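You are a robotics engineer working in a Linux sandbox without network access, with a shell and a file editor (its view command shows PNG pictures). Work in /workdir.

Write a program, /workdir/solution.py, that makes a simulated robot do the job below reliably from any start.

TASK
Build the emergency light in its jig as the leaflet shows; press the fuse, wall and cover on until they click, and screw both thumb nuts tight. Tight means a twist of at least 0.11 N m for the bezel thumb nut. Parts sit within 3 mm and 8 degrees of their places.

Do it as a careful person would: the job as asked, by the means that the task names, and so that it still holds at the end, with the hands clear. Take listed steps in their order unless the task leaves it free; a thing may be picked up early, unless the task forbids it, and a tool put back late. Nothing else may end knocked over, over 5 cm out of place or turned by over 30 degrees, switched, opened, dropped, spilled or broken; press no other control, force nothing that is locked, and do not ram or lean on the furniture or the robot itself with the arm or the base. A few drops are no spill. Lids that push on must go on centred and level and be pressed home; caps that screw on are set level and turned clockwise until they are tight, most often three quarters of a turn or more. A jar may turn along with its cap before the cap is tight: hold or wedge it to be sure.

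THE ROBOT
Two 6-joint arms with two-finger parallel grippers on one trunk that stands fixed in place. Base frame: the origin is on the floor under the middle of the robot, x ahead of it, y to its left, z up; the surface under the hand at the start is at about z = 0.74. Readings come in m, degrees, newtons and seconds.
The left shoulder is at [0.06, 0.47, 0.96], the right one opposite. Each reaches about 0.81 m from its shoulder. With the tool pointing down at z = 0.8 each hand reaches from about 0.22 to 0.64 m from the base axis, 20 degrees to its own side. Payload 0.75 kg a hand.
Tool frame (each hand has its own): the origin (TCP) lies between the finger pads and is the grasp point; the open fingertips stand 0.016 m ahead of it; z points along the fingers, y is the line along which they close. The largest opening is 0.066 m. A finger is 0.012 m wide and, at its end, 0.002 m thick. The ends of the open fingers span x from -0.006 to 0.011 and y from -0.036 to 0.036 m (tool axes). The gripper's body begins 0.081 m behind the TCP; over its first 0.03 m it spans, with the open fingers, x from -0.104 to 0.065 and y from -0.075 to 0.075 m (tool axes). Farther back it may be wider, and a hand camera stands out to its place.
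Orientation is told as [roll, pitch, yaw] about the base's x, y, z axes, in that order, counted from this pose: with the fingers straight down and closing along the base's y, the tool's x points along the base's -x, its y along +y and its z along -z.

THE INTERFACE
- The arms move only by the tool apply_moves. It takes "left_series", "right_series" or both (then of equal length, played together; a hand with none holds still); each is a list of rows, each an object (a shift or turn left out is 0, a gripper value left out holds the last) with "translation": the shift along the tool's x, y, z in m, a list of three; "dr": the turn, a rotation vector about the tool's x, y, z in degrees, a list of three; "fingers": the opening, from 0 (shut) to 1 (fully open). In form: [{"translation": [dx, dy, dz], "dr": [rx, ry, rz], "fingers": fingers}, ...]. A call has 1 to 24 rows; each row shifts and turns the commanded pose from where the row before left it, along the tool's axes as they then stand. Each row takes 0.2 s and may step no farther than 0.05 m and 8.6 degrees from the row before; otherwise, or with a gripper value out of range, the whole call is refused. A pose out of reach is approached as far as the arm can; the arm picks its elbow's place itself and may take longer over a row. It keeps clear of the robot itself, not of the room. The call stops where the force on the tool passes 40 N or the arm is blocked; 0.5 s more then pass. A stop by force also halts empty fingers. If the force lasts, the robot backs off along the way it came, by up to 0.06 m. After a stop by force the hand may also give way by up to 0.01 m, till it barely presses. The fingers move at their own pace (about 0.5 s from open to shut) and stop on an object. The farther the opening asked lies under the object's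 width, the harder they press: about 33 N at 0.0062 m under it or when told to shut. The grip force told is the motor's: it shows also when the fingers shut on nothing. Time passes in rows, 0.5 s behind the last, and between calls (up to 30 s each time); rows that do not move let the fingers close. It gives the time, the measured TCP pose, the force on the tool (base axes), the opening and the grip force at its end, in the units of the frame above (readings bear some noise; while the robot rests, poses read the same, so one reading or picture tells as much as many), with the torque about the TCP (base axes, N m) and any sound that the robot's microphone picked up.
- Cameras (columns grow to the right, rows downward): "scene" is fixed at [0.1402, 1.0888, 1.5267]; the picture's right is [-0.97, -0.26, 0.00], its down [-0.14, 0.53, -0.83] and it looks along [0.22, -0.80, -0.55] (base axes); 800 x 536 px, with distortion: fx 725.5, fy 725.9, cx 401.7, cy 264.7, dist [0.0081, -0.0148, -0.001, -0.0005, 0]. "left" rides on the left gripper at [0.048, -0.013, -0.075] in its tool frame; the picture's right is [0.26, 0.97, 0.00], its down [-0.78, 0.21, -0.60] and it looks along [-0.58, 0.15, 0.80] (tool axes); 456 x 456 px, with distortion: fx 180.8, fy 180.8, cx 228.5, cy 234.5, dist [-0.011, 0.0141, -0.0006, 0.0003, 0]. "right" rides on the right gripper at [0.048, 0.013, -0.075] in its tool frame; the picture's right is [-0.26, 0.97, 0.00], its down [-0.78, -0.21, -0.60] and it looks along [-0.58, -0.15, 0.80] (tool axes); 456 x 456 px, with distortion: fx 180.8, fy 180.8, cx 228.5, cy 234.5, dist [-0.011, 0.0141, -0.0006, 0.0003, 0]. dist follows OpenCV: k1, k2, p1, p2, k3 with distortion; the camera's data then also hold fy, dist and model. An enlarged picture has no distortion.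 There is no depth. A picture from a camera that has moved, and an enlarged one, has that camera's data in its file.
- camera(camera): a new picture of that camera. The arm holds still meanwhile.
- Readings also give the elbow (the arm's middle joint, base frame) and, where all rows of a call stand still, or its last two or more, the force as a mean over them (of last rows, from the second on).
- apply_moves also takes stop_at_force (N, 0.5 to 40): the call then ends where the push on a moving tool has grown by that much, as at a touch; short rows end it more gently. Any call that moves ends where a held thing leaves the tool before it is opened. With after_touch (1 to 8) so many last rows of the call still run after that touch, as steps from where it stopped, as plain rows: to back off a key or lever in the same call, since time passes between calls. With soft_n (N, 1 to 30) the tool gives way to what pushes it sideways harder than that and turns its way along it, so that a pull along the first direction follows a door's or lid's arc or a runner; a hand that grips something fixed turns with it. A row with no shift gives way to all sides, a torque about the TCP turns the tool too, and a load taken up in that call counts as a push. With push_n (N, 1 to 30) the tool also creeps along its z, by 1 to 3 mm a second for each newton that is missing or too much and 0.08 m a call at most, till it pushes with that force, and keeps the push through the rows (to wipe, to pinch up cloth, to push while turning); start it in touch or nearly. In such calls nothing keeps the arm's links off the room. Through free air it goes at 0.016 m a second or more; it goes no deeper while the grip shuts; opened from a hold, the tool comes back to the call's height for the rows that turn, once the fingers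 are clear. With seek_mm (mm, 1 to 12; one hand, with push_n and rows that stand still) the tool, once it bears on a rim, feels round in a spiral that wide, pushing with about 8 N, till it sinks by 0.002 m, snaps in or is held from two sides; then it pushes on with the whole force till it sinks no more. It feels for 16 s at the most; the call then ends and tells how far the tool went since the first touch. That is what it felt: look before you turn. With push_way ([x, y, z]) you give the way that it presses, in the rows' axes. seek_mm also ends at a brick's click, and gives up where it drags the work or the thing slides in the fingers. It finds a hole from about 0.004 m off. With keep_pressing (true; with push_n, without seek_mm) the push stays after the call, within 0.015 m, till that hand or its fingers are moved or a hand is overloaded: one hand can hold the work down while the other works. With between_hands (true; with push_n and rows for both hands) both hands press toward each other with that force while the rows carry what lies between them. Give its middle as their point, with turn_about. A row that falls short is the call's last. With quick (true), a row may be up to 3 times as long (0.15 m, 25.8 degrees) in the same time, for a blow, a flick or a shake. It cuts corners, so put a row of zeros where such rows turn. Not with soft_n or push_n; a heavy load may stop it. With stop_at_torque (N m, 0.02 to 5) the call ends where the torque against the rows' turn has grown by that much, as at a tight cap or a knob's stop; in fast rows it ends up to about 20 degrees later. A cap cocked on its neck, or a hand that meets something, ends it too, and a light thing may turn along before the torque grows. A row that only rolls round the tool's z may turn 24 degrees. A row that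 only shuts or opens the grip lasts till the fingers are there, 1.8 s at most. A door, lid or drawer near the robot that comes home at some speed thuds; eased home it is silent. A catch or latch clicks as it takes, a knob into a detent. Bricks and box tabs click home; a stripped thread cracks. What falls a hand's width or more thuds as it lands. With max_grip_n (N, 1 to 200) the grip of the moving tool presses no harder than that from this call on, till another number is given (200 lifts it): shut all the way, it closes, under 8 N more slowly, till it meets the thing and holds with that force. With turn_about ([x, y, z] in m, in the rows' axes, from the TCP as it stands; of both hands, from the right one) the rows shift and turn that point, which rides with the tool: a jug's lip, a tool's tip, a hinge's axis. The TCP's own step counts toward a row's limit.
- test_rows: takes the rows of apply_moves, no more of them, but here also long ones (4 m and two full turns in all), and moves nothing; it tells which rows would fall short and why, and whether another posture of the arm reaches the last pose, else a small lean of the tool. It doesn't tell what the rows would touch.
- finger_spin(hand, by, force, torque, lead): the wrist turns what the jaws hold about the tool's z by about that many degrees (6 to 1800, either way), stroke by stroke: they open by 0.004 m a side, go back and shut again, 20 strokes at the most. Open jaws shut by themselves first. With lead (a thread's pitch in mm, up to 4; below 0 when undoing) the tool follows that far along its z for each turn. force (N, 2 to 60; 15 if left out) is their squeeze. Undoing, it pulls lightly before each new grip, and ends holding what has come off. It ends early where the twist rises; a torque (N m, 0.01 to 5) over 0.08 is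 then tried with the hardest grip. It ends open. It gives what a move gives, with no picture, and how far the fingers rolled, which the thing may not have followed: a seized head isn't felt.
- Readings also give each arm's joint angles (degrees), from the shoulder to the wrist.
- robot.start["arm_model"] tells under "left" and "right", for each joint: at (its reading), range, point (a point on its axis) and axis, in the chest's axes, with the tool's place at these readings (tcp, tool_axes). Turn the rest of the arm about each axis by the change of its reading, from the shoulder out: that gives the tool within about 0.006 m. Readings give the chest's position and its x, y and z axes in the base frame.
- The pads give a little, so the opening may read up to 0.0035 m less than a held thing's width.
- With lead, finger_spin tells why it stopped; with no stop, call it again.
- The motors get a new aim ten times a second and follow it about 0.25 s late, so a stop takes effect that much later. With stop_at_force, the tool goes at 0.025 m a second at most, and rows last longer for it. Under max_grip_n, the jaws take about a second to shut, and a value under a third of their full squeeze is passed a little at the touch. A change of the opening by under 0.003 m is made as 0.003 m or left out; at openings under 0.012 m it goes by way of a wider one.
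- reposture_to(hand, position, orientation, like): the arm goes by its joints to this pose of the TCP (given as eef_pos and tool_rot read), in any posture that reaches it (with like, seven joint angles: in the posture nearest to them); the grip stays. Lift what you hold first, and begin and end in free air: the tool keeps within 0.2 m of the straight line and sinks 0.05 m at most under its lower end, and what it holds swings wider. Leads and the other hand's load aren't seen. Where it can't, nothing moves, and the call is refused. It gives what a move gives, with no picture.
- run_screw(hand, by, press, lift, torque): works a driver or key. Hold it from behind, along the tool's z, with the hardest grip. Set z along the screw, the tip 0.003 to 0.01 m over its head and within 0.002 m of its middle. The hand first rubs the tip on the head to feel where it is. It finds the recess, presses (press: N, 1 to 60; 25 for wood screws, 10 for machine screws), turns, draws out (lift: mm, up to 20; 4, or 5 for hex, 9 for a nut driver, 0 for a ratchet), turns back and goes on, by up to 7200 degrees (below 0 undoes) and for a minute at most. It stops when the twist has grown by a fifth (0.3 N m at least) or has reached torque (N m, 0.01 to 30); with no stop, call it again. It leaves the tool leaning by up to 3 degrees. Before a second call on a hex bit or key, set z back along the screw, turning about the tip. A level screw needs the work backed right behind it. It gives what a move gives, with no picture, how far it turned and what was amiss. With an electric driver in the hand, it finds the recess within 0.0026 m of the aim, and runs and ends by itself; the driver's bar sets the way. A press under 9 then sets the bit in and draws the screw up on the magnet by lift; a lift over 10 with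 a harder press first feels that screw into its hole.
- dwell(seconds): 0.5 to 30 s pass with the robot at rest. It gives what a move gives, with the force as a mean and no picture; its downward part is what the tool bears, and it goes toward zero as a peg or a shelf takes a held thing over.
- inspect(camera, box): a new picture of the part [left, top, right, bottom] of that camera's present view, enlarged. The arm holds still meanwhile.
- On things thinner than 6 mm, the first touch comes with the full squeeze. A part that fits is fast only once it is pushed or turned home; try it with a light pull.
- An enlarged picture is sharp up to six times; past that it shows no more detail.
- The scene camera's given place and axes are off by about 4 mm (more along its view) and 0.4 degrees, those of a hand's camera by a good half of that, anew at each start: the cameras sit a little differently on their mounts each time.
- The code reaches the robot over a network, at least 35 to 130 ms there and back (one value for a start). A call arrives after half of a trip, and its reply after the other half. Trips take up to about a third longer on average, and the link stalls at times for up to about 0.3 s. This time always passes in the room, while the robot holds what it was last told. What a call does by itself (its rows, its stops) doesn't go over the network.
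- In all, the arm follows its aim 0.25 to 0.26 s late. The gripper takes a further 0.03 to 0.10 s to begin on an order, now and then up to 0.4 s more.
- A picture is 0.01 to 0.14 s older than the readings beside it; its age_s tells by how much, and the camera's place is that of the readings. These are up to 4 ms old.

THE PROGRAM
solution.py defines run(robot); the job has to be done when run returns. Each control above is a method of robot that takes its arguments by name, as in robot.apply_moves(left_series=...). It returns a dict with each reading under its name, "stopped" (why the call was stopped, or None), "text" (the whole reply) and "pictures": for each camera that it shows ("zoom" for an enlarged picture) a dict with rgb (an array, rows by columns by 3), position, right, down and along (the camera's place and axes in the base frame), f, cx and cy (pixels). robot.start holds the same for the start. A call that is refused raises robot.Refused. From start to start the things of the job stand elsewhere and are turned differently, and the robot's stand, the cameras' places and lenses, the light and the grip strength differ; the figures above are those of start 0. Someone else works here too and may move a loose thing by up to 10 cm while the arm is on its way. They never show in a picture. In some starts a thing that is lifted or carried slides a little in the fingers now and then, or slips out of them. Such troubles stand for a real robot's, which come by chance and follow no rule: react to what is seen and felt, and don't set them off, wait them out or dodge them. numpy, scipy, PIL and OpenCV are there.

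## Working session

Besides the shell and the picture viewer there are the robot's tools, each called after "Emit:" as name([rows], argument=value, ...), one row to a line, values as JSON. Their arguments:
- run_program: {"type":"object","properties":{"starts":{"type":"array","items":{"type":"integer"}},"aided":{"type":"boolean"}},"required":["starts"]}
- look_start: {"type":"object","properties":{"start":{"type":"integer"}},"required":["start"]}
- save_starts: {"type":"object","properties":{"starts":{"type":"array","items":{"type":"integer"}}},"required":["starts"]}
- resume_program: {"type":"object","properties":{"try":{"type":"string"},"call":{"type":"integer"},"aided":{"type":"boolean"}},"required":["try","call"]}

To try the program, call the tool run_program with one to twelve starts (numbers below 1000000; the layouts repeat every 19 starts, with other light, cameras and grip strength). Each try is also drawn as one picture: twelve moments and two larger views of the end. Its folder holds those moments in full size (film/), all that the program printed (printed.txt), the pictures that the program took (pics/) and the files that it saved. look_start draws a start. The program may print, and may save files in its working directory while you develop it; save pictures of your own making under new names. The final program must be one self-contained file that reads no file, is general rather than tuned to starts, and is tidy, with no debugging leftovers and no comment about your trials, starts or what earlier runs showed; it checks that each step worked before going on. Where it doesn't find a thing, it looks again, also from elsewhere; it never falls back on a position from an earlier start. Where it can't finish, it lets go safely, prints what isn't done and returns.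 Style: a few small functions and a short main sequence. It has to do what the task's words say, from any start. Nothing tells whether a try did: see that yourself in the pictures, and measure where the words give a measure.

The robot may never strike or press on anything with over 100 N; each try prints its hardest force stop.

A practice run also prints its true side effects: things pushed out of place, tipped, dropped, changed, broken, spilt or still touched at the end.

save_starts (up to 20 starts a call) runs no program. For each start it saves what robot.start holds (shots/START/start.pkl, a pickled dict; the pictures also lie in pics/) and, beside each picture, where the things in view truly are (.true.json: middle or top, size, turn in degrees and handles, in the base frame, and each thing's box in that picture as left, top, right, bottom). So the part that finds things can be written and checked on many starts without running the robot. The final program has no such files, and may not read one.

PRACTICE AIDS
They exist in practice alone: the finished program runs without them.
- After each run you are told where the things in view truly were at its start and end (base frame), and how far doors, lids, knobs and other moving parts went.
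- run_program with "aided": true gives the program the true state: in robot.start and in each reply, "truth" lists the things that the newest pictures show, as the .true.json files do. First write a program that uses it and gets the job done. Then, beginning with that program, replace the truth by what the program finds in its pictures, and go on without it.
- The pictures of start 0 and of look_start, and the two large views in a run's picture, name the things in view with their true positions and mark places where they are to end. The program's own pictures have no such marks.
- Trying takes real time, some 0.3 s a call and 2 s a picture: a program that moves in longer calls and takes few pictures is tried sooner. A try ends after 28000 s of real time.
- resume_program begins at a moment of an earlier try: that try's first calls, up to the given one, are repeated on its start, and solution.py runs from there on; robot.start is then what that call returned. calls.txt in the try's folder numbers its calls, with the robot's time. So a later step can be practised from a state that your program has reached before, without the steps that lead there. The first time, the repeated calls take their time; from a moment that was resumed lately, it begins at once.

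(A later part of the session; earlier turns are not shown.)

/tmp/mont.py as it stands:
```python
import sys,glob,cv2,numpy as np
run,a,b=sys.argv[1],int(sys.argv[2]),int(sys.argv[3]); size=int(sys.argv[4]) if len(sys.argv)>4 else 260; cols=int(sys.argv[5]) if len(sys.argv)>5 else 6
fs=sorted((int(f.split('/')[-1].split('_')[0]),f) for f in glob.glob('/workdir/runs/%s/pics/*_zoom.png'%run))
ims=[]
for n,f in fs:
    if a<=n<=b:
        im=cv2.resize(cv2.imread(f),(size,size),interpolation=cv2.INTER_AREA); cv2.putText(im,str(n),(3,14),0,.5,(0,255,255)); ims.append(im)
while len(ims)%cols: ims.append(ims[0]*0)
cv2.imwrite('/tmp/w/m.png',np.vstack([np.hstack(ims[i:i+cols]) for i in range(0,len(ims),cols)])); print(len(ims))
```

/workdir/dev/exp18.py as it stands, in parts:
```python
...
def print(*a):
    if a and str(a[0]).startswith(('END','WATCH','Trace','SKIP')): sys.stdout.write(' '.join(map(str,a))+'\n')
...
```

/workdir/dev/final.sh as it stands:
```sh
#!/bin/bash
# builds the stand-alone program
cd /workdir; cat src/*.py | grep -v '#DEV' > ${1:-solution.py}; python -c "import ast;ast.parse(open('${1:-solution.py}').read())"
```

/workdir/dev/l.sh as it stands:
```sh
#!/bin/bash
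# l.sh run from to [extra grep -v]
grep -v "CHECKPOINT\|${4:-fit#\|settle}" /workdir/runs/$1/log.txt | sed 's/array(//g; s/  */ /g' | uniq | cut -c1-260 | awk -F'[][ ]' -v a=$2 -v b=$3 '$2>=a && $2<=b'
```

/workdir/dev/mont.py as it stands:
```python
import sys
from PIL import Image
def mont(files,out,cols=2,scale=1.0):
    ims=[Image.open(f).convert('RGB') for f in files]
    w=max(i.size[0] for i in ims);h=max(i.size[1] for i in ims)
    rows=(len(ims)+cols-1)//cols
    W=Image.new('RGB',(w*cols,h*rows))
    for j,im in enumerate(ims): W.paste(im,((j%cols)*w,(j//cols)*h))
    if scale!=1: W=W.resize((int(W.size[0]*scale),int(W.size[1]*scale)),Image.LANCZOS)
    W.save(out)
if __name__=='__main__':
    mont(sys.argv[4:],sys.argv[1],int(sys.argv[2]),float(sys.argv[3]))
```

```bash
cd /workdir; dev/l.sh 054_start86 0 900 "settle\|   at " | grep -v "fit#[0-9]* \(sink\|bezel\) m=0.[0-3]" | cut -c1-200
```

```text
[405 0] FLIP sink ([303., 207., 754.]), 'yaw', -18.0, 'tilt', 0, [0.744, 0.764])
[413 656] PLAN sink left cost 6.2 lean -30 grasp [32. 0. 10.5] 0 to [351.05 264.66 786.94] 30 stretch [245, 512]
[413 656] TURN sink left 6.2 lean -30 [351.05 264.66 786.94] [ 10.24 58.69 75.96 44.28 114.33 -149.76]
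[417 668] fit#0 sink m=0.87 n=719 d=[ 0.49 -1.85 0.28 -0.1 0.27 0.07]
[418 669] TEXT apply_moves ["left hand out of reach, approached as far as the arm can: row 2 (row 2: the arm would meet the robot's body; short by 0.014 m and 0.0 degrees)"] None
[418 669] MISHAP the left arm stopped: out of reach
[438 703] PLAN sink left cost 7.3 lean -15 grasp [32. 0. 9.29] 0 to [403.34 304.95 786.94] -120 stretch [437, 461]
[438 703] TURN sink left 7.3 lean -15 [403.34 304.95 786.94] [ 58.48 59.35 92.06 -66.77 107.65 153.76]
[442 710] fit#1 sink m=0.87 n=707 d=[ 0.69 -0.51 -0.14 -0.04 0.05 -0.09]
[444 712] fit#2 sink m=0.85 n=916 d=[-0.1 0.51 -0.04 -0.06 0.02 0.03]
[446 715] down 62 [ 0.1 0.13 0.55 0.12 -0.1 -0.1 ]
[447 715] fit#3 sink m=0.84 n=923 d=[ 0.05 -0.04 0.33 -0.04 0. 0.02]
[448 717] gripped sink gap 43.3 width 44 slip [-0.08 0.01 0.19 0.24 0.1 -0.11] 32.7
[452 725] fit#4 held sink m=0.88 n=922 d=[ 0.01 -0.17 0.35 -0.04 0.18 0.39]
[452 725] held [0.88, 0.88, 0.88]
[457 733] FLIPPED sink ([383., 264., 754.]), 'yaw', -120.0, 'tilt', 180, [0.744, 0.764])
[464 742] locate sink [(0.35, 0.13, 382.0, 263.0, 742.0), (0.19, 0.11, 524.0, 153.0, 742.0), (0.22, 0.1, 496.0, 155.0, 742.0)]
[464 742] locate sink [(0.36, 0.13, 382.0, 261.0, 742.0), (0.21, 0.12, 494.0, 155.0, 742.0), (0.19, 0.1, 520.0, 425.0, 742.0)]
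[464 742] fit#13 sink m=0.92 n=171 d=[-0.08 1.2 -0.77 -0.04 -0.02 -0.38]
[464 742] locate sink [(0.92, 0.54, 381.0, 262.0, 741.0), (0.23, 0.12, 420.0, 223.0, 742.0), (0.23, 0.07, 434.0, 255.0, 742.0)]
[466 748] fit#18 side sink m=0.35 n=827 d=[-0.59 -0.77 4.21 0. -0.08 0.07]
[466 748] fit#19 side sink m=0.94 n=239 d=[-0.51 -0.78 0.55 -0.05 -0.14 0.09]
[473 759] PLAN sink left cost 6.0 lean -15 grasp [32. 0. 11.29] 0 to [403.92 303.5 788.86] -120 stretch [396, 463]
[473 759] TURN sink left 6.0 lean -15 [403.92 303.5 788.86] [ 58.75 59.35 91.57 -66.72 107.93 153.33]
[476 767] fit#20 sink m=0.92 n=202 d=[ 0.09 -0.28 -0.11 -0.06 0.07 0.02]
[478 769] fit#21 sink m=0.90 n=264 d=[-0.38 0.05 0.3 -0.09 0.16 0.03]
[479 771] down 62 [ 1.27 -0.89 0.76 -0.25 -0.16 0.23]
[481 772] fit#22 sink m=0.90 n=261 d=[-0.03 -0.04 0.26 -0.04 0.12 0.03]
[482 773] gripped sink gap 43.3 width 44 slip [ 0.06 -0.93 -1.01 -0.05 1.14 0.02] 32.8
[487 785] fit#23 held sink m=0.93 n=260 d=[-0.48 -0.31 1.11 0.28 0.92 0.81]
[487 785] held [0.93, 0.93, 0.94]
[499 802] fit#24 sink m=0.84 n=475 d=[ 0.61 0.24 0.32 0.02 -0.02 -0.65]
[499 802] locate sink [(0.84, 0.67, 385.0, 263.0, 742.0), (0.33, 0.22, 373.0, 226.0, 742.0), (0.39, 0.21, 409.0, 294.0, 742.0)]
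[501 807] fit#28 side sink m=0.80 n=919 d=[-0.25 -0.57 2.03 -0.01 0.09 0.1 ]
[501 807] fit#29 side sink m=0.89 n=296 d=[-0.29 -0.55 -2.27 -0.05 0.2 0.12]
[501 807] RECOVERED sink ([387., 265., 754.]), 'yaw', -120.0, 'tilt', 0, [0.744, 0.764])
[501 807] PLAN sink left cost 2.2 lean 10 grasp [0. 0. 7.37] 180 to [421.68 19.46 825.34] 90 stretch [385, 558]
[503 810] fit#30 sink m=0.77 n=753 d=[-0.25 0.05 0.07 0.01 -0. -0.05]
[505 812] fit#31 sink m=0.81 n=1019 d=[ 0.19 -0.11 0.26 -0.01 -0.09 0.06]
[507 815] down 52 [ 1.2 -0.98 2.23 0.09 -0.02 0.04]
[509 816] fit#32 sink m=0.81 n=1046 d=[ 0.01 0.23 0. 0.02 -0.03 0. ]
[510 818] gripped sink gap 43.3 width 44 slip [ 0.28 -0.52 -0.87 -0.04 -0.13 0.18] 33.0
[514 824] fit#33 work m=0.58 n=213 d=[ 0.11 -0.08 0.41 0.1 0.12 -0.48]
[514 824] fit#34 held sink m=0.81 n=766 d=[ 0.19 -0.1 0.26 -0.12 -0.12 -0.21]
[514 824] held [0.81, 0.81, 0.8]
[519 829] fit#35 work m=0.68 n=164 d=[ 0.03 -0. -0.07 -0.05 0.01 -0.02]
[519 829] fit#36 held sink m=0.82 n=936 d=[-0.01 -0.06 -0.02 -0.09 -0.02 0.04]
[519 829] held [0.82, 0.82, 0.82]
[521 835] INSERT sink 0.5651594046614719 attempt 0
[525 839] fit#37 work m=0.64 n=189 d=[ 0.01 0.2 -0.06 0.22 0. 0.15]
[525 839] fit#38 seated sink m=0.82 n=929 d=[ 0.58 0.29 0.04 -0.23 -0.06 -0.21]
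[525 839] seated [(0.82, [ 0.58, 0.29, 0.04, -0.23, -0.06, -0.21])), (0.82, [ 0.61, 0.27, 0.02, -0.32, -0.12, -0.22])), (0.82, [ 0.69, 0.34, -0.09, -0.16, -0.24, -0.23]))]
[525 839] truth ([424., 20., 836.]), 'yaw', -91.0, 'tilt', 0, [0.826, 0.846]) ([424., 20., 767.]), 'yaw', -90.0, 'tilt', 0, [0.752, 0.782])
[525 839] RESULT sink [ 0.58 0.29 0.04 -0.23 -0.06 -0.21] False
[525 839] FLIP bezel ([ 506., -275., 750.]), 'yaw', 113.0, 'tilt', 0, [0.744, 0.756])
[533 851] PLAN bezel right cost 4.8 lean 30 grasp [34. 0. 6.5] 180 to [ 485.87 -223.57 809.11] -67 stretch [505, 523]
[533 851] TURN bezel right 4.8 lean 30 [ 485.87 -223.57 809.11] [ 3.71 58.47 71.71 70.11 97.69 46.74]
[535 856] fit#39 bezel m=0.78 n=628 d=[ 0.39 -3.88 -0.99 -0.12 -0.14 0.46]
[537 858] fit#40 bezel m=0.85 n=895 d=[ 0.11 -0.08 0.44 0.12 -0.04 -0.14]
[538 860] down 66 [-1.98 0.42 4.27 0.58 0.32 0.38]
[542 863] fit#41 bezel m=0.51 n=901 d=[ 0.45 0.85 -0.81 0.09 0.08 0.05]
[543 864] gripped bezel gap 50.7 width 51.8 slip [ 1.82 2.56 2.05 -0.67 0.11 0.81] 33.2
[548 875] fit#42 held bezel m=0.87 n=899 d=[ 0.14 0.01 0.61 -0.66 0.48 -0.1 ]
[548 875] held [0.87, 0.87, 0.87]
[553 882] FLIPPED bezel ([ 511., -271., 750.]), 'yaw', 113.0, 'tilt', 180, [0.744, 0.756])
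[559 888] fit#43 bezel m=0.58 n=581 d=[ 1.7 -0.2 -3.39 -0.02 0.1 -1.38]
[559 888] locate bezel [(0.58, 0.56, 510.0, -273.0, 739.0), (0.12, 0.08, 512.0, -106.0, 742.0), (0.12, 0.07, 401.0, -160.0, 742.0)]
[561 893] fit#48 side bezel m=0.55 n=645 d=[-1.75 -0.3 -5.88 0.06 -0.2 0.02]
[561 893] fit#49 side bezel m=0.69 n=934 d=[-1.98 -0.21 1.24 0.01 -0.12 0.05]
[569 908] PLAN bezel right cost 4.9 lean 30 grasp [34. 0. 5.5] 180 to [ 490.17 -228.35 805.62] -67 stretch [509, 530]
[569 908] TURN bezel right 4.9 lean 30 [ 490.17 -228.35 805.62] [ 3.37 59.93 69.11 69.48 98.79 47.55]
[571 914] fit#50 bezel m=0.65 n=803 d=[-0.2 -0.17 0.37 0. -0.24 0.06]
[573 916] fit#51 bezel m=0.65 n=1111 d=[-0.06 -0.09 0.05 0.03 0.02 -0.02]
[575 918] down 66 [ 1.28 0.37 2.05 0.08 -0.36 0.05]
[579 921] fit#52 bezel m=0.41 n=1106 d=[-0.31 0.33 0.38 0.1 -0.12 -0.12]
[580 923] gripped bezel gap 51.5 width 51.8 slip [-0.9 -1.18 0.24 0.22 0.37 -0.34] 33.3
[585 934] fit#53 held bezel m=0.70 n=1026 d=[-4.46 -4.72 -3.12 -5.23 0.12 5.63]
[585 934] held [0.35, 0.35, 0.7]
[596 948] fit#54 bezel m=0.72 n=546 d=[-0.76 1.19 0.86 -0.1 -0.01 -0.13]
[596 948] fit#55 bezel m=0.70 n=364 d=[ 0. 0.57 -0.46 0.35 -0.16 0.07]
[596 948] locate bezel [(0.72, 0.4, 506.0, -273.0, 742.0), (0.17, 0.07, 508.0, -103.0, 742.0), (0.16, 0.06, 472.0, -280.0, 742.0)]
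[598 952] fit#60 side bezel m=0.76 n=677 d=[-0.64 -0.73 1.78 -0.01 0.05 -0.01]
[598 952] fit#61 side bezel m=0.39 n=960 d=[-0.56 -0.6 2.96 0.07 -0.06 0.21]
[598 952] RECOVERED bezel ([ 508., -272., 750.]), 'yaw', 115.0, 'tilt', 0, [0.744, 0.756])
```

```bash
cd /workdir; dev/final.sh; awk 'length>130{print FILENAME": "FNR": "length}' solution.py; grep -n "DEV\|log(\|record(\|checkpoint(\|truth\|open(\|pickle" solution.py; wc -l solution.py; md5sum solution.py; cp solution.py /tmp/final_055.py; rm -rf /tmp/src_055; cp -r src /tmp/src_055
python - <<'EOF'
import ast,builtins,re
src=open('/workdir/solution.py').read(); t=ast.parse(src)
defs=[n.name for n in ast.walk(t) if isinstance(n,(ast.FunctionDef,ast.ClassDef))]
print('unused:',[d for d in defs if len(re.findall(r'\b%s\b'%d,src))<2])
bound={n.id for n in ast.walk(t) if isinstance(n,ast.Name) and isinstance(n.ctx,ast.Store)}|set(defs)|{a.arg for n in ast.walk(t) if isinstance(n,ast.arguments) for a in n.args+[x for x in (n.vararg,n.kwarg) if x]}|{(a.asname or a.name) for n in ast.walk(t) if isinstance(n,(ast.Import,ast.ImportFrom)) for a in n.names}|{n.name for n in ast.walk(t) if isinstance(n,ast.ExceptHandler)}
print('unbound:',{n.id for n in ast.walk(t) if isinstance(n,ast.Name) and isinstance(n.ctx,ast.Load)}-bound-set(dir(builtins)))
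EOF
```

```text
145:        self.tone = cv2.GaussianBlur(np.log(self.rgb.astype(np.float32) + 25), (0, 0), max(0.8, self.f / 800))
1833 solution.py
438b861eb4351cb78af7a914c7b1fd68  solution.py
unused: ['__add__']
unbound: set()
```

View /workdir/runs/050_start104/film.png

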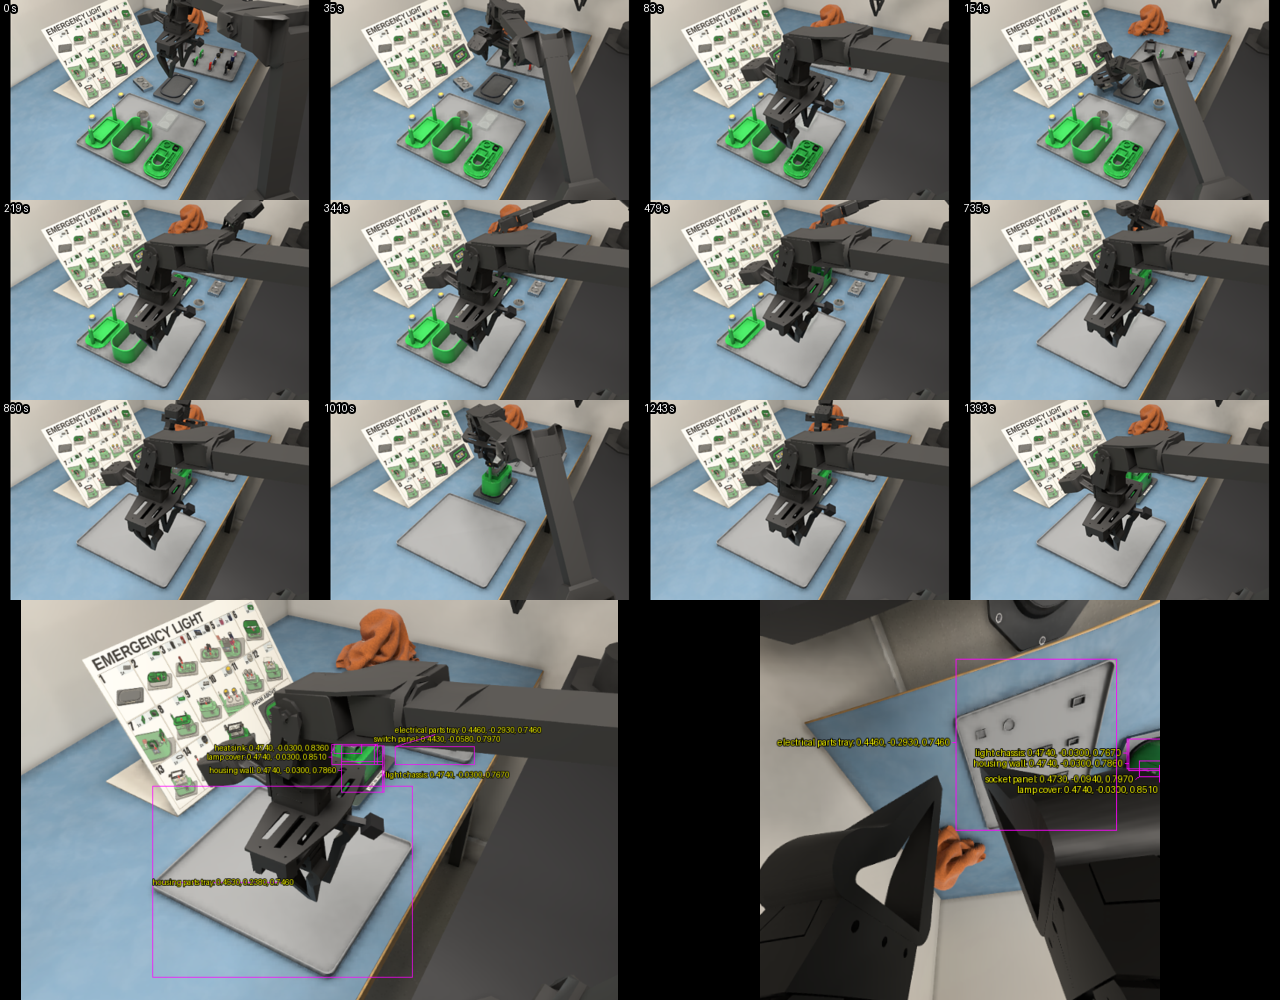

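Emit:
run_program(starts=[106,114,115,116,117,118,119,120,121,122,123,124])

```text
start 106: the program ran to its end; ended at 1420 s after 823 calls; force stops 0; side effects: none; picture: runs/055_start106/film.png
truly, at the start (base frame, m): light chassis middle [0.294, 0.284, 0.759], turned -85.0 degrees; heat sink middle [0.295, 0.138, 0.754], turned -85.0 degrees; lamp lens middle [0.371, 0.144, 0.75], turned -85.0 degrees; reflector cup middle [0.446, 0.182, 0.756], turned -85.0 degrees; led module middle [0.546, 0.17, 0.752], turned -168.0 degrees; reflector cup middle [0.301, -0.059, 0.752], turned -10.0 degrees; led module middle [0.527, 0.124, 0.752], turned -85.0 degrees; lens bezel middle [0.493, -0.271, 0.75], turned -84.0 degrees; red battery contact middle [0.331, -0.205, 0.763], turned -84.0 degrees; black battery contact middle [0.264, -0.211, 0.763], turned -84.0 degrees; changeover relay middle [0.276, -0.267, 0.762], turned -84.0 degrees; charger board middle [0.339, -0.261, 0.757], turned -84.0 degrees; capacitor middle [0.281, -0.324, 0.757], turned -84.0 degrees; switch panel middle [0.415, -0.217, 0.761], turned -84.0 degrees; socket panel middle [0.419, -0.288, 0.761], turned -84.0 degrees; housing wall middle [0.401, 0.292, 0.772], turned -85.0 degrees
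truly, at the end (base frame, m): light chassis middle [0.424, -0.03, 0.767], turned -90.0 degrees; heat sink middle [0.424, -0.03, 0.836], turned -90.0 degrees; lamp lens middle [0.424, -0.03, 0.87], turned -90.0 degrees; reflector cup middle [0.423, -0.051, 0.854], turned -147.0 degrees; led module middle [0.424, -0.01, 0.85], turned 151.0 degrees; reflector cup middle [0.424, -0.011, 0.854], turned -12.0 degrees; led module middle [0.423, -0.051, 0.85], turned -127.0 degrees; lens bezel middle [0.424, -0.031, 0.875], turned -90.0 degrees; red battery contact middle [0.444, -0.008, 0.777], turned -90.0 degrees; black battery contact middle [0.404, -0.007, 0.777], turned 90.0 degrees; charger board middle [0.403, -0.042, 0.771], turned -90.0 degrees; switch panel middle [0.393, -0.058, 0.797], turned -90.0 degrees; socket panel middle [0.423, -0.094, 0.797], turned 0.0 degrees; housing wall middle [0.424, -0.03, 0.786], turned -90.0 degrees; lamp cover middle [0.424, -0.03, 0.851], turned -90.0 degrees; bezel thumb nut middle [0.424, -0.086, 0.891], turned -121.0 degrees
The light is built.

start 114: the program ran to its end; ended at 1440 s after 858 calls; force stops 0; side effects: none; picture: runs/055_start114/film.png
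truly, at the start (base frame, m): light chassis middle [0.346, 0.35, 0.759], turned -90.0 degrees; heat sink middle [0.335, 0.009, 0.75], turned -120.0 degrees; lamp lens middle [0.412, 0.204, 0.75], turned -90.0 degrees; reflector cup middle [0.49, 0.236, 0.756], turned -90.0 degrees; led module middle [0.639, 0.294, 0.748], turned 173.0 degrees; reflector cup middle [0.575, -0.039, 0.752], turned 43.0 degrees; led module middle [0.549, 0.195, 0.752], turned 0.0 degrees; lens bezel middle [0.538, -0.219, 0.75], turned -84.0 degrees; red battery contact middle [0.376, -0.154, 0.763], turned -84.0 degrees; black battery contact middle [0.308, -0.161, 0.763], turned -84.0 degrees; changeover relay middle [0.321, -0.217, 0.762], turned -84.0 degrees; charger board middle [0.384, -0.21, 0.757], turned -84.0 degrees; capacitor middle [0.327, -0.274, 0.757], turned -84.0 degrees; switch panel middle [0.46, -0.165, 0.761], turned -84.0 degrees; socket panel middle [0.465, -0.237, 0.761], turned -84.0 degrees; housing wall middle [0.454, 0.35, 0.772], turned -90.0 degrees
truly, at the end (base frame, m): light chassis middle [0.474, 0.02, 0.767], turned -90.0 degrees; heat sink middle [0.474, 0.02, 0.836], turned -89.0 degrees; lamp lens middle [0.474, 0.021, 0.87], turned -89.0 degrees; reflector cup middle [0.474, 0.04, 0.854], turned -134.0 degrees; led module middle [0.474, 0.0, 0.85], turned 141.0 degrees; reflector cup middle [0.474, 0.0, 0.854], turned 59.0 degrees; led module middle [0.473, 0.041, 0.85], turned -44.0 degrees; lens bezel middle [0.474, 0.021, 0.875], turned -89.0 degrees; switch panel middle [0.443, -0.008, 0.797], turned -90.0 degrees; housing wall middle [0.474, 0.02, 0.786], turned -90.0 degrees; lamp cover middle [0.474, 0.02, 0.851], turned -89.0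 degrees; bezel thumb nut middle [0.475, -0.036, 0.891], turned -154.0 degrees; bezel thumb nut middle [0.473, 0.076, 0.891], turned -180.0 degrees; housing parts tray middle [0.454, 0.288, 0.746], turned -90.0 degrees; electrical parts tray middle [0.427, -0.232, 0.746], turned -84.0 degrees; yellow patch lead middle [0.37, 0.708, 0.742]
The light is built.

start 115: the program ran to its end; ended at 1425 s after 904 calls; force stops 0; side effects: none; picture: runs/055_start115/film.png
truly, at the start (base frame, m): light chassis middle [0.345, 0.338, 0.759], turned -90.0 degrees; heat sink middle [0.334, 0.192, 0.754], turned -90.0 degrees; lamp lens middle [0.41, 0.191, 0.75], turned -90.0 degrees; reflector cup middle [0.488, 0.223, 0.756], turned -90.0 degrees; led module middle [0.65, 0.311, 0.748], turned 176.0 degrees; reflector cup middle [0.488, 0.159, 0.756], turned -90.0 degrees; led module middle [0.564, 0.158, 0.752], turned -90.0 degrees; lens bezel middle [0.559, -0.224, 0.75], turned -81.0 degrees; red battery contact middle [0.394, -0.167, 0.763], turned -81.0 degrees; black battery contact middle [0.327, -0.177, 0.763], turned -81.0 degrees; changeover relay middle [0.342, -0.233, 0.762], turned -81.0 degrees; charger board middle [0.405, -0.223, 0.757], turned -81.0 degrees; capacitor middle [0.351, -0.289, 0.757], turned -81.0 degrees; switch panel middle [0.478, -0.174, 0.761], turned -81.0 degrees; socket panel middle [0.486, -0.245, 0.761], turned -81.0 degrees; housing wall middle [0.453, 0.337, 0.772], turned -90.0 degrees
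truly, at the end (base frame, m): light chassis middle [0.474, 0.02, 0.767], turned -90.0 degrees; heat sink middle [0.474, 0.02, 0.836], turned -90.0 degrees; lamp lens middle [0.474, 0.02, 0.87], turned -90.0 degrees; reflector cup middle [0.474, 0.04, 0.854], turned -134.0 degrees; led module middle [0.473, 0.041, 0.85], turned 114.0 degrees; reflector cup middle [0.474, 0.001, 0.854], turned -89.0 degrees; led module middle [0.474, 0.0, 0.85], turned -108.0 degrees; lens bezel middle [0.474, 0.021, 0.875], turned -90.0 degrees; switch panel middle [0.443, -0.008, 0.797], turned -90.0 degrees; housing wall middle [0.474, 0.02, 0.786], turned -90.0 degrees; lamp cover middle [0.474, 0.02, 0.851], turned -90.0 degrees; bezel thumb nut middle [0.474, -0.036, 0.891], turned -134.0 degrees; bezel thumb nut middle [0.474, 0.076, 0.891], turned -44.0 degrees; housing parts tray middle [0.453, 0.275, 0.746], turned -90.0 degrees; electrical parts tray middle [0.444, -0.246, 0.746], turned -80.0 degrees; yellow patch lead middle [0.37, 0.708, 0.742]
The light is built.

start 116: the program ran to its end; ended at 1389 s after 829 calls; force stops 0; side effects: none; picture: runs/055_start116/film.png
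truly, at the start (base frame, m): light chassis middle [0.296, 0.3, 0.759], turned -90.0 degrees; heat sink middle [0.286, 0.154, 0.754], turned -90.0 degrees; lamp lens middle [0.362, 0.154, 0.75], turned -90.0 degrees; reflector cup middle [0.44, 0.186, 0.756], turned -90.0 degrees; led module middle [0.592, 0.258, 0.748], turned -44.0 degrees; reflector cup middle [0.296, 0.049, 0.752], turned -41.0 degrees; led module middle [0.519, 0.201, 0.752], turned 152.0 degrees; lens bezel middle [0.498, -0.353, 0.75], turned 8.0 degrees; red battery contact middle [0.357, -0.196, 0.763], turned -90.0 degrees; black battery contact middle [0.289, -0.196, 0.763], turned -90.0 degrees; changeover relay middle [0.296, -0.253, 0.762], turned -90.0 degrees; charger board middle [0.36, -0.253, 0.757], turned -90.0 degrees; capacitor middle [0.296, -0.31, 0.757], turned -90.0 degrees; switch panel middle [0.44, -0.216, 0.761], turned -90.0 degrees; socket panel middle [0.437, -0.288, 0.761], turned -90.0 degrees; housing wall middle [0.404, 0.3, 0.772], turned -90.0 degrees
truly, at the end (base frame, m): light chassis middle [0.424, -0.03, 0.767], turned -90.0 degrees; heat sink middle [0.424, -0.03, 0.836], turned -90.0 degrees; lamp lens middle [0.424, -0.03, 0.87], turned -90.0 degrees; reflector cup middle [0.423, -0.05, 0.854], turned -150.0 degrees; led module middle [0.423, -0.051, 0.85], turned -75.0 degrees; reflector cup middle [0.424, -0.01, 0.854], turned -42.0 degrees; led module middle [0.423, -0.01, 0.85], turned 106.0 degrees; lens bezel middle [0.424, -0.03, 0.875], turned 90.0 degrees; red battery contact middle [0.444, -0.007, 0.777], turned -90.0 degrees; black battery contact middle [0.404, -0.007, 0.777], turned 90.0 degrees; switch panel middle [0.393, -0.058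, 0.797], turned -90.0 degrees; socket panel middle [0.424, -0.094, 0.797], turned 0.0 degrees; housing wall middle [0.424, -0.03, 0.786], turned -90.0 degrees; lamp cover middle [0.424, -0.03, 0.851], turned -90.0 degrees; bezel thumb nut middle [0.424, -0.086, 0.891], turned -121.0 degrees; bezel thumb nut middle [0.424, 0.026, 0.891], turned -135.0 degrees
The light is built.

start 117: the program ran to its end; ended at 1422 s after 822 calls; force stops 0; side effects: none; picture: runs/055_start117/film.png
truly, at the start (base frame, m): light chassis middle [0.296, 0.346, 0.759], turned -90.0 degrees; heat sink middle [0.286, 0.2, 0.754], turned -90.0 degrees; lamp lens middle [0.302, 0.003, 0.746], turned 35.0 degrees; reflector cup middle [0.44, 0.232, 0.756], turned -90.0 degrees; led module middle [0.492, 0.226, 0.752], turned -18.0 degrees; reflector cup middle [0.353, 0.188, 0.756], turned -96.0 degrees; led module middle [0.516, 0.167, 0.752], turned -90.0 degrees; lens bezel middle [0.501, -0.235, 0.75], turned -87.0 degrees; red battery contact middle [0.342, -0.162, 0.763], turned -87.0 degrees; black battery contact middle [0.274, -0.166, 0.763], turned -87.0 degrees; changeover relay middle [0.284, -0.222, 0.762], turned -87.0 degrees; charger board middle [0.348, -0.219, 0.757], turned -87.0 degrees; capacitor middle [0.287, -0.279, 0.757], turned -87.0 degrees; switch panel middle [0.425, -0.177, 0.761], turned -87.0 degrees; socket panel middle [0.426, -0.249, 0.761], turned -87.0 degrees; housing wall middle [0.404, 0.346, 0.772], turned -90.0 degrees
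truly, at the end (base frame, m): light chassis middle [0.424, 0.02, 0.767], turned -90.0 degrees; heat sink middle [0.424, 0.02, 0.836], turned -90.0 degrees; lamp lens middle [0.424, 0.02, 0.87], turned 90.0 degrees; reflector cup middle [0.424, 0.04, 0.854], turned -120.0 degrees; led module middle [0.425, 0.0, 0.85], turned -49.0 degrees; reflector cup middle [0.424, 0.0, 0.854], turned -127.0 degrees; led module middle [0.424, 0.04, 0.85], turned -122.0 degrees; lens bezel middle [0.424, 0.019, 0.875], turned -90.0 degrees; switch panel middle [0.393, -0.008, 0.797], turned -90.0 degrees; housing wall middle [0.424, 0.02, 0.786], turned -90.0 degrees; lamp cover middle [0.424, 0.02, 0.851], turned -89.0 degrees; bezel thumb nut middle [0.425, -0.036, 0.891], turned -122.0 degrees; housing parts tray middle [0.404, 0.284, 0.746], turned -90.0 degrees; electrical parts tray middle [0.388, -0.244, 0.746], turned -86.0 degrees; yellow patch lead middle [0.32, 0.708, 0.742]; yellow plug middle [0.427, 0.684, 0.746], turned -90.0 degrees
The light is built.

start 118: the program ran to its end; ended at 1350 s after 847 calls; force stops 0; side effects: none; picture: runs/055_start118/film.png
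truly, at the start (base frame, m): light chassis middle [0.296, 0.3, 0.759], turned -90.0 degrees; heat sink middle [0.286, 0.154, 0.754], turned -90.0 degrees; lamp lens middle [0.543, 0.023, 0.746], turned 157.0 degrees; reflector cup middle [0.44, 0.186, 0.756], turned -90.0 degrees; led module middle [0.666, 0.273, 0.748], turned 88.0 degrees; reflector cup middle [0.378, 0.119, 0.756], turned 46.0 degrees; led module middle [0.619, 0.271, 0.748], turned -87.0 degrees; lens bezel middle [0.493, -0.271, 0.75], turned -89.0 degrees; red battery contact middle [0.337, -0.192, 0.763], turned -89.0 degrees; black battery contact middle [0.269, -0.194, 0.763], turned -89.0 degrees; changeover relay middle [0.276, -0.251, 0.762], turned -89.0 degrees; charger board middle [0.34, -0.249, 0.757], turned -89.0 degrees; capacitor middle [0.278, -0.308, 0.757], turned -89.0 degrees; switch panel middle [0.419, -0.21, 0.761], turned -89.0 degrees; socket panel middle [0.418, -0.283, 0.761], turned -89.0 degrees; housing wall middle [0.404, 0.3, 0.772], turned -90.0 degrees
truly, at the end (base frame, m): light chassis middle [0.424, -0.03, 0.767], turned -90.0 degrees; heat sink middle [0.424, -0.03, 0.836], turned -91.0 degrees; lamp lens middle [0.424, -0.03, 0.87], turned 89.0 degrees; reflector cup middle [0.425, -0.01, 0.854], turned -140.0 degrees; led module middle [0.425, -0.009, 0.85], turned 25.0 degrees; reflector cup middle [0.424, -0.05, 0.854], turned 45.0 degrees; led module middle [0.425, -0.05, 0.85], turned -137.0 degrees; lens bezel middle [0.423, -0.03, 0.875], turned -91.0 degrees; red battery contact middle [0.444, -0.007, 0.777], turned -90.0 degrees; black battery contact middle [0.404, -0.007, 0.777], turned 90.0 degrees; switch panel middle [0.393,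 -0.058, 0.797], turned -90.0 degrees; socket panel middle [0.424, -0.094, 0.797], turned 0.0 degrees; housing wall middle [0.424, -0.03, 0.786], turned -90.0 degrees; lamp cover middle [0.424, -0.03, 0.851], turned -91.0 degrees; bezel thumb nut middle [0.423, -0.086, 0.891], turned -121.0 degrees; bezel thumb nut middle [0.425, 0.026, 0.891], turned -44.0 degrees
The light is built.

start 119: the program ran to its end; ended at 1440 s after 887 calls; force stops 0; side effects: none; picture: runs/055_start119/film.png
truly, at the start (base frame, m): light chassis middle [0.346, 0.35, 0.759], turned -90.0 degrees; heat sink middle [0.346, -0.033, 0.75], turned 31.0 degrees; lamp lens middle [0.362, 0.088, 0.746], turned 57.0 degrees; reflector cup middle [0.49, 0.236, 0.756], turned -90.0 degrees; led module middle [0.573, 0.248, 0.752], turned -80.0 degrees; reflector cup middle [0.6, 0.068, 0.752], turned 130.0 degrees; led module middle [0.598, 0.168, 0.752], turned -32.0 degrees; lens bezel middle [0.551, -0.228, 0.75], turned -89.0 degrees; red battery contact middle [0.395, -0.149, 0.763], turned -89.0 degrees; black battery contact middle [0.327, -0.15, 0.763], turned -89.0 degrees; changeover relay middle [0.334, -0.207, 0.762], turned -89.0 degrees; charger board middle [0.398, -0.206, 0.757], turned -89.0 degrees; capacitor middle [0.335, -0.264, 0.757], turned -89.0 degrees; switch panel middle [0.477, -0.167, 0.761], turned -89.0 degrees; socket panel middle [0.476, -0.239, 0.761], turned -89.0 degrees; housing wall middle [0.454, 0.35, 0.772], turned -90.0 degrees
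truly, at the end (base frame, m): light chassis middle [0.474, 0.02, 0.767], turned -90.0 degrees; heat sink middle [0.474, 0.02, 0.836], turned 90.0 degrees; lamp lens middle [0.475, 0.019, 0.87], turned 89.0 degrees; reflector cup middle [0.474, -0.001, 0.854], turned -118.0 degrees; led module middle [0.474, -0.001, 0.85], turned -99.0 degrees; reflector cup middle [0.474, 0.04, 0.854], turned 112.0 degrees; led module middle [0.475, 0.04, 0.85], turned -87.0 degrees; lens bezel middle [0.475, 0.019, 0.875], turned -90.0 degrees; switch panel middle [0.443, -0.008, 0.797], turned -90.0 degrees; socket panel middle [0.474, -0.044, 0.797], turned 0.0 degrees; housing wall middle [0.474, 0.02, 0.786], turned -90.0 degrees; lamp cover middle [0.474, 0.02, 0.851], turned -90.0 degrees; bezel thumb nut middle [0.474, -0.036, 0.891], turned -92.0 degrees; bezel thumb nut middle [0.474, 0.076, 0.891], turned -162.0 degrees; housing parts tray middle [0.454, 0.288, 0.746], turned -90.0 degrees; electrical parts tray middle [0.435, -0.234, 0.746], turned -89.0 degrees
the relay is not where it was
the lens does not sit in its place
The light is built.

start 120: the program ran to its end; ended at 1473 s after 827 calls; force stops 0; side effects: none; picture: runs/055_start120/film.png
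truly, at the start (base frame, m): light chassis middle [0.296, 0.3, 0.759], turned -90.0 degrees; heat sink middle [0.286, 0.154, 0.754], turned -90.0 degrees; lamp lens middle [0.362, 0.154, 0.75], turned -90.0 degrees; reflector cup middle [0.44, 0.186, 0.756], turned -90.0 degrees; led module middle [0.591, 0.173, 0.748], turned 177.0 degrees; reflector cup middle [0.44, 0.122, 0.756], turned -90.0 degrees; led module middle [0.497, 0.14, 0.752], turned 61.0 degrees; lens bezel middle [0.507, -0.283, 0.75], turned -86.0 degrees; red battery contact middle [0.348, -0.211, 0.763], turned -86.0 degrees; black battery contact middle [0.28, -0.215, 0.763], turned -86.0 degrees; changeover relay middle [0.29, -0.271, 0.762], turned -86.0 degrees; charger board middle [0.354, -0.267, 0.757], turned -86.0 degrees; capacitor middle [0.294, -0.328, 0.757], turned -86.0 degrees; switch panel middle [0.431, -0.225, 0.761], turned -86.0 degrees; socket panel middle [0.433, -0.297, 0.761], turned -86.0 degrees; housing wall middle [0.404, 0.3, 0.772], turned -90.0 degrees
truly, at the end (base frame, m): light chassis middle [0.424, -0.03, 0.767], turned -90.0 degrees; heat sink middle [0.424, -0.03, 0.836], turned -90.0 degrees; lamp lens middle [0.425, -0.03, 0.87], turned -90.0 degrees; reflector cup middle [0.425, -0.01, 0.854], turned -135.0 degrees; led module middle [0.425, -0.05, 0.85], turned 149.0 degrees; reflector cup middle [0.425, -0.05, 0.854], turned -134.0 degrees; led module middle [0.424, -0.01, 0.85], turned -1.0 degrees; lens bezel middle [0.425, -0.03, 0.875], turned -90.0 degrees; switch panel middle [0.393, -0.058, 0.797], turned -90.0 degrees; socket panel middle [0.424, -0.094, 0.797], turned 0.0 degrees; housing wall middle [0.424, -0.03, 0.786], turned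 -90.0 degrees; lamp cover middle [0.424, -0.03, 0.851], turned -90.0 degrees; bezel thumb nut middle [0.424, -0.086, 0.891], turned -104.0 degrees; bezel thumb nut middle [0.424, 0.026, 0.891], turned -43.0 degrees; electrical parts tray middle [0.394, -0.292, 0.746], turned -86.0 degrees; housing parts tray middle [0.404, 0.238, 0.746], turned -90.0 degrees
The light is built.

start 121: the program ran to its end; ended at 1508 s after 939 calls; force stops 0; side effects: none; picture: runs/055_start121/film.png
truly, at the start (base frame, m): light chassis middle [0.346, 0.3, 0.759], turned -90.0 degrees; heat sink middle [0.383, 0.159, 0.754], turned 120.0 degrees; lamp lens middle [0.331, -0.019, 0.746], turned 66.0 degrees; reflector cup middle [0.49, 0.186, 0.756], turned -90.0 degrees; led module middle [0.638, 0.2, 0.748], turned 111.0 degrees; reflector cup middle [0.593, -0.042, 0.752], turned -124.0 degrees; led module middle [0.546, 0.115, 0.752], turned 22.0 degrees; lens bezel middle [0.54, -0.276, 0.75], turned -84.0 degrees; red battery contact middle [0.378, -0.21, 0.763], turned -84.0 degrees; black battery contact middle [0.31, -0.217, 0.763], turned -84.0 degrees; changeover relay middle [0.323, -0.273, 0.762], turned -84.0 degrees; charger board middle [0.386, -0.267, 0.757], turned -84.0 degrees; capacitor middle [0.328, -0.33, 0.757], turned -84.0 degrees; switch panel middle [0.462, -0.222, 0.761], turned -84.0 degrees; socket panel middle [0.466, -0.294, 0.761], turned -84.0 degrees; housing wall middle [0.454, 0.3, 0.772], turned -90.0 degrees
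truly, at the end (base frame, m): light chassis middle [0.474, -0.03, 0.767], turned -90.0 degrees; heat sink middle [0.474, -0.03, 0.836], turned 89.0 degrees; lamp lens middle [0.474, -0.03, 0.87], turned 90.0 degrees; reflector cup middle [0.473, -0.05, 0.854], turned -91.0 degrees; led module middle [0.473, -0.05, 0.85], turned 87.0 degrees; reflector cup middle [0.474, -0.01, 0.854], turned -128.0 degrees; led module middle [0.474, -0.01, 0.85], turned -25.0 degrees; lens bezel middle [0.474, -0.03, 0.875], turned -90.0 degrees; red battery contact middle [0.494, -0.007, 0.777], turned -90.0 degrees; switch panel middle [0.443, -0.058, 0.797], turned -90.0 degrees; socket panel middle [0.474, -0.094, 0.797], turned 0.0 degrees; housing wall middle [0.474, -0.03, 0.786], turned -90.0 degrees; lamp cover middle [0.474, -0.03, 0.851], turned -91.0 degrees; bezel thumb nut middle [0.473, -0.086, 0.891], turned -106.0 degrees; bezel thumb nut middle [0.475, 0.026, 0.891], turned -135.0 degrees; electrical parts tray middle [0.423, -0.292, 0.746], turned -84.0 degrees
the right cup does not sit in its place
The light is built.

start 122: the program ran to its end; ended at 1624 s after 994 calls; force stops 0; side effects: none; picture: runs/055_start122/film.png
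truly, at the start (base frame, m): light chassis middle [0.396, 0.35, 0.759], turned -90.0 degrees; heat sink middle [0.397, 0.08, 0.75], turned 16.0 degrees; lamp lens middle [0.391, 0.22, 0.75], turned -178.0 degrees; reflector cup middle [0.54, 0.236, 0.756], turned -90.0 degrees; led module middle [0.608, 0.213, 0.752], turned -105.0 degrees; reflector cup middle [0.646, 0.06, 0.752], turned 143.0 degrees; led module middle [0.684, 0.324, 0.748], turned -1.0 degrees; lens bezel middle [0.588, -0.225, 0.75], turned -84.0 degrees; red battery contact middle [0.426, -0.159, 0.763], turned -84.0 degrees; black battery contact middle [0.358, -0.166, 0.763], turned -84.0 degrees; changeover relay middle [0.371, -0.222, 0.762], turned -84.0 degrees; charger board middle [0.434, -0.216, 0.757], turned -84.0 degrees; capacitor middle [0.376, -0.279, 0.757], turned -84.0 degrees; switch panel middle [0.51, -0.171, 0.761], turned -84.0 degrees; socket panel middle [0.514, -0.243, 0.761], turned -84.0 degrees; housing wall middle [0.504, 0.35, 0.772], turned -90.0 degrees
truly, at the end (base frame, m): light chassis middle [0.524, 0.02, 0.767], turned -90.0 degrees; heat sink middle [0.524, 0.02, 0.836], turned -90.0 degrees; lamp lens middle [0.525, 0.021, 0.87], turned 89.0 degrees; reflector cup middle [0.524, 0.0, 0.854], turned -122.0 degrees; led module middle [0.524, 0.04, 0.85], turned -153.0 degrees; reflector cup middle [0.525, 0.04, 0.854], turned 97.0 degrees; led module middle [0.524, 0.0, 0.85], turned -31.0 degrees; lens bezel middle [0.525, 0.02, 0.875], turned -90.0 degrees; red battery contact middle [0.544, 0.043, 0.777], turned -90.0 degrees; switch panel middle [0.493, -0.008, 0.797], turned -90.0 degrees; socket panel middle [0.524, -0.044, 0.797], turned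 0.0 degrees; housing wall middle [0.524, 0.02, 0.786], turned -90.0 degrees; lamp cover middle [0.524, 0.02, 0.851], turned -90.0 degrees; bezel thumb nut middle [0.524, -0.036, 0.891], turned -77.0 degrees; bezel thumb nut middle [0.524, 0.076, 0.891], turned -180.0 degrees; housing parts tray middle [0.504, 0.288, 0.746], turned -90.0 degrees
the fingers missed the left led
The light is built.

start 123: the program ran to its end; ended at 1382 s after 884 calls; force stops 0; side effects: none; picture: runs/055_start123/film.png
truly, at the start (base frame, m): light chassis middle [0.346, 0.3, 0.759], turned -90.0 degrees; heat sink middle [0.597, 0.019, 0.75], turned -26.0 degrees; lamp lens middle [0.412, 0.154, 0.75], turned -90.0 degrees; reflector cup middle [0.49, 0.186, 0.756], turned -90.0 degrees; led module middle [0.631, 0.12, 0.748], turned 164.0 degrees; reflector cup middle [0.352, 0.031, 0.752], turned -174.0 degrees; led module middle [0.643, 0.267, 0.748], turned 162.0 degrees; lens bezel middle [0.563, -0.353, 0.75], turned -70.0 degrees; red battery contact middle [0.4, -0.211, 0.763], turned -86.0 degrees; black battery contact middle [0.332, -0.216, 0.763], turned -86.0 degrees; changeover relay middle [0.343, -0.272, 0.762], turned -86.0 degrees; charger board middle [0.407, -0.268, 0.757], turned -86.0 degrees; capacitor middle [0.346, -0.329, 0.757], turned -86.0 degrees; switch panel middle [0.484, -0.226, 0.761], turned -86.0 degrees; socket panel middle [0.486, -0.298, 0.761], turned -86.0 degrees; housing wall middle [0.454, 0.3, 0.772], turned -90.0 degrees
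truly, at the end (base frame, m): light chassis middle [0.474, -0.03, 0.767], turned -90.0 degrees; heat sink middle [0.474, -0.03, 0.836], turned -90.0 degrees; lamp lens middle [0.475, -0.028, 0.87], turned -90.0 degrees; reflector cup middle [0.474, -0.049, 0.854], turned -119.0 degrees; led module middle [0.474, -0.05, 0.85], turned 146.0 degrees; reflector cup middle [0.474, -0.008, 0.854], turned -176.0 degrees; led module middle [0.475, -0.009, 0.85], turned 101.0 degrees; lens bezel middle [0.474, -0.029, 0.875], turned 90.0 degrees; switch panel middle [0.443, -0.058, 0.797], turned -90.0 degrees; socket panel middle [0.474, -0.094, 0.797], turned 0.0 degrees; housing wall middle [0.474, -0.03, 0.786], turned -90.0 degrees; lamp cover middle [0.474, -0.03, 0.851], turned -90.0 degrees; bezel thumb nut middle [0.474, -0.086, 0.891], turned -108.0 degrees; bezel thumb nut middle [0.474, 0.026, 0.891], turned -146.0 degrees; electrical parts tray middle [0.446, -0.292, 0.746], turned -86.0 degrees; housing parts tray middle [0.452, 0.239, 0.746], turned -90.0 degrees
the right cup is not where it was
The light is built.

start 124: the program ran to its end; ended at 1042 s after 855 calls; force stops 0; side effects: none; picture: runs/055_start124/film.png
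truly, at the start (base frame, m): light chassis middle [0.296, 0.35, 0.759], turned -90.0 degrees; heat sink middle [0.303, 0.207, 0.754], turned -18.0 degrees; lamp lens middle [0.289, 0.094, 0.746], turned -108.0 degrees; reflector cup middle [0.44, 0.236, 0.756], turned -90.0 degrees; led module middle [0.584, 0.302, 0.748], turned -7.0 degrees; reflector cup middle [0.519, 0.025, 0.752], turned 177.0 degrees; led module middle [0.516, 0.172, 0.752], turned -90.0 degrees; lens bezel middle [0.509, -0.273, 0.75], turned 113.0 degrees; red battery contact middle [0.36, -0.144, 0.763], turned -91.0 degrees; black battery contact middle [0.292, -0.143, 0.763], turned -91.0 degrees; changeover relay middle [0.298, -0.2, 0.762], turned -91.0 degrees; charger board middle [0.362, -0.201, 0.757], turned -91.0 degrees; capacitor middle [0.297, -0.257, 0.757], turned -91.0 degrees; switch panel middle [0.442, -0.165, 0.761], turned -91.0 degrees; socket panel middle [0.438, -0.237, 0.761], turned -91.0 degrees; housing wall middle [0.404, 0.35, 0.772], turned -90.0 degrees
truly, at the end (base frame, m): light chassis middle [0.424, 0.02, 0.767], turned -90.0 degrees; heat sink middle [0.27, 0.185, 0.759], turned 26.0 degrees; lamp lens middle [0.289, 0.094, 0.746], turned -108.0 degrees; reflector cup middle [0.44, 0.236, 0.756], turned -90.0 degrees; led module middle [0.584, 0.302, 0.748], turned -7.0 degrees; reflector cup middle [0.519, 0.025, 0.752], turned 177.0 degrees; led module middle [0.516, 0.172, 0.752], turned -90.0 degrees; lens bezel middle [0.506, -0.275, 0.75], turned 113.0 degrees; switch panel middle [0.393, -0.008, 0.797], turned -90.0 degrees; housing wall middle [0.424, 0.02, 0.786], turned -90.0 degrees; lamp cover middle [0.424, 0.02, 0.851], turned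 -90.0 degrees; bezel thumb nut middle [0.36, -0.265, 0.754], turned -91.0 degrees; bezel thumb nut middle [0.36, -0.315, 0.754], turned -90.0 degrees; housing parts tray middle [0.404, 0.288, 0.746], turned -90.0 degrees; electrical parts tray middle [0.402, -0.229, 0.746], turned -91.0 degrees; orange workshop t-shirt middle [0.609, -0.488, 0.776], its own corners (two of the hem, then the upper outer ends) [[0.614, -0.408, 0.742], [0.632, -0.484, 0.741], [0.511, -0.505, 0.741], [0.682, -0.428, 0.743]], the middle of its top edge [0.557, -0.579, 0.742], 17% lying open
the left arm stopped: stopped in row 8 (left hand): the held thing left the tool; the commanded pose is now the measured one
the sink has slipped out of the fingers
the sink is not where it was
the sink is not where it was
the sink is not to be seen
the sink is not to be seen
the sink is not to be seen
the sink is not to be seen
the sink is not to be seen
Not done: fit the sink, fit the left led, fit the right led, fit the left cup, fit the right cup, fit the lens, fit the bezel, fit the left nut, fit the right nut, tighten the left nut, tighten the right nut
```

```bash
cd /workdir; grep -n "left the tool" runs/055_start124/calls.txt | head; tail -n +395 runs/055_start124/calls.txt | head -70 | cut -c1-150
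```

```text
395 573.1 s apply_moves
396 573.2 s inspect
397 574.9 s apply_moves
398 575.0 s inspect
399 576.4 s apply_moves
400 577.4 s apply_moves
401 578.4 s apply_moves
402 579.4 s apply_moves
403 579.4 s inspect
404 581.0 s apply_moves
405 583.8 s apply_moves
406 585.0 s apply_moves
407 586.8 s apply_moves
408 587.5 s apply_moves
409 588.4 s reposture_to
410 590.0 s apply_moves
411 590.1 s inspect
412 590.2 s inspect
413 591.8 s apply_moves
414 591.9 s inspect
415 592.0 s inspect
416 595.0 s apply_moves
417 595.0 s inspect
418 598.4 s apply_moves
419 598.5 s inspect
420 599.5 s apply_moves
421 601.3 s apply_moves
422 602.0 s apply_moves
423 604.3 s apply_moves
424 604.4 s inspect
425 604.5 s inspect
426 606.2 s apply_moves
427 606.3 s inspect
428 606.4 s inspect
429 610.9 s apply_moves
430 611.0 s inspect
431 612.0 s apply_moves
432 613.8 s apply_moves
433 614.6 s apply_moves
434 616.8 s apply_moves
435 616.9 s inspect
436 617.0 s inspect
437 618.6 s apply_moves
438 618.7 s inspect
439 618.8 s inspect
440 622.3 s apply_moves
441 625.4 s apply_moves
442 625.4 s inspect
443 625.5 s inspect
444 627.2 s apply_moves
445 627.3 s inspect
446 627.3 s inspect
447 629.0 s apply_moves
448 629.1 s inspect
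449 629.1 s inspect
450 631.4 s apply_moves
451 631.5 s inspect
452 631.6 s inspect
453 633.5 s apply_moves
454 633.5 s inspect
455 633.6 s inspect
456 635.3 s apply_moves
457 635.4 s inspect
458 635.4 s inspect
459 638.3 s apply_moves
460 641.4 s apply_moves
461 641.5 s inspect
462 641.5 s inspect
463 643.2 s apply_moves
464 643.3 s inspect
```

```bash
cd /workdir; python /tmp/mont.py 055_start124 394 440 320 5
```

```text
10
```

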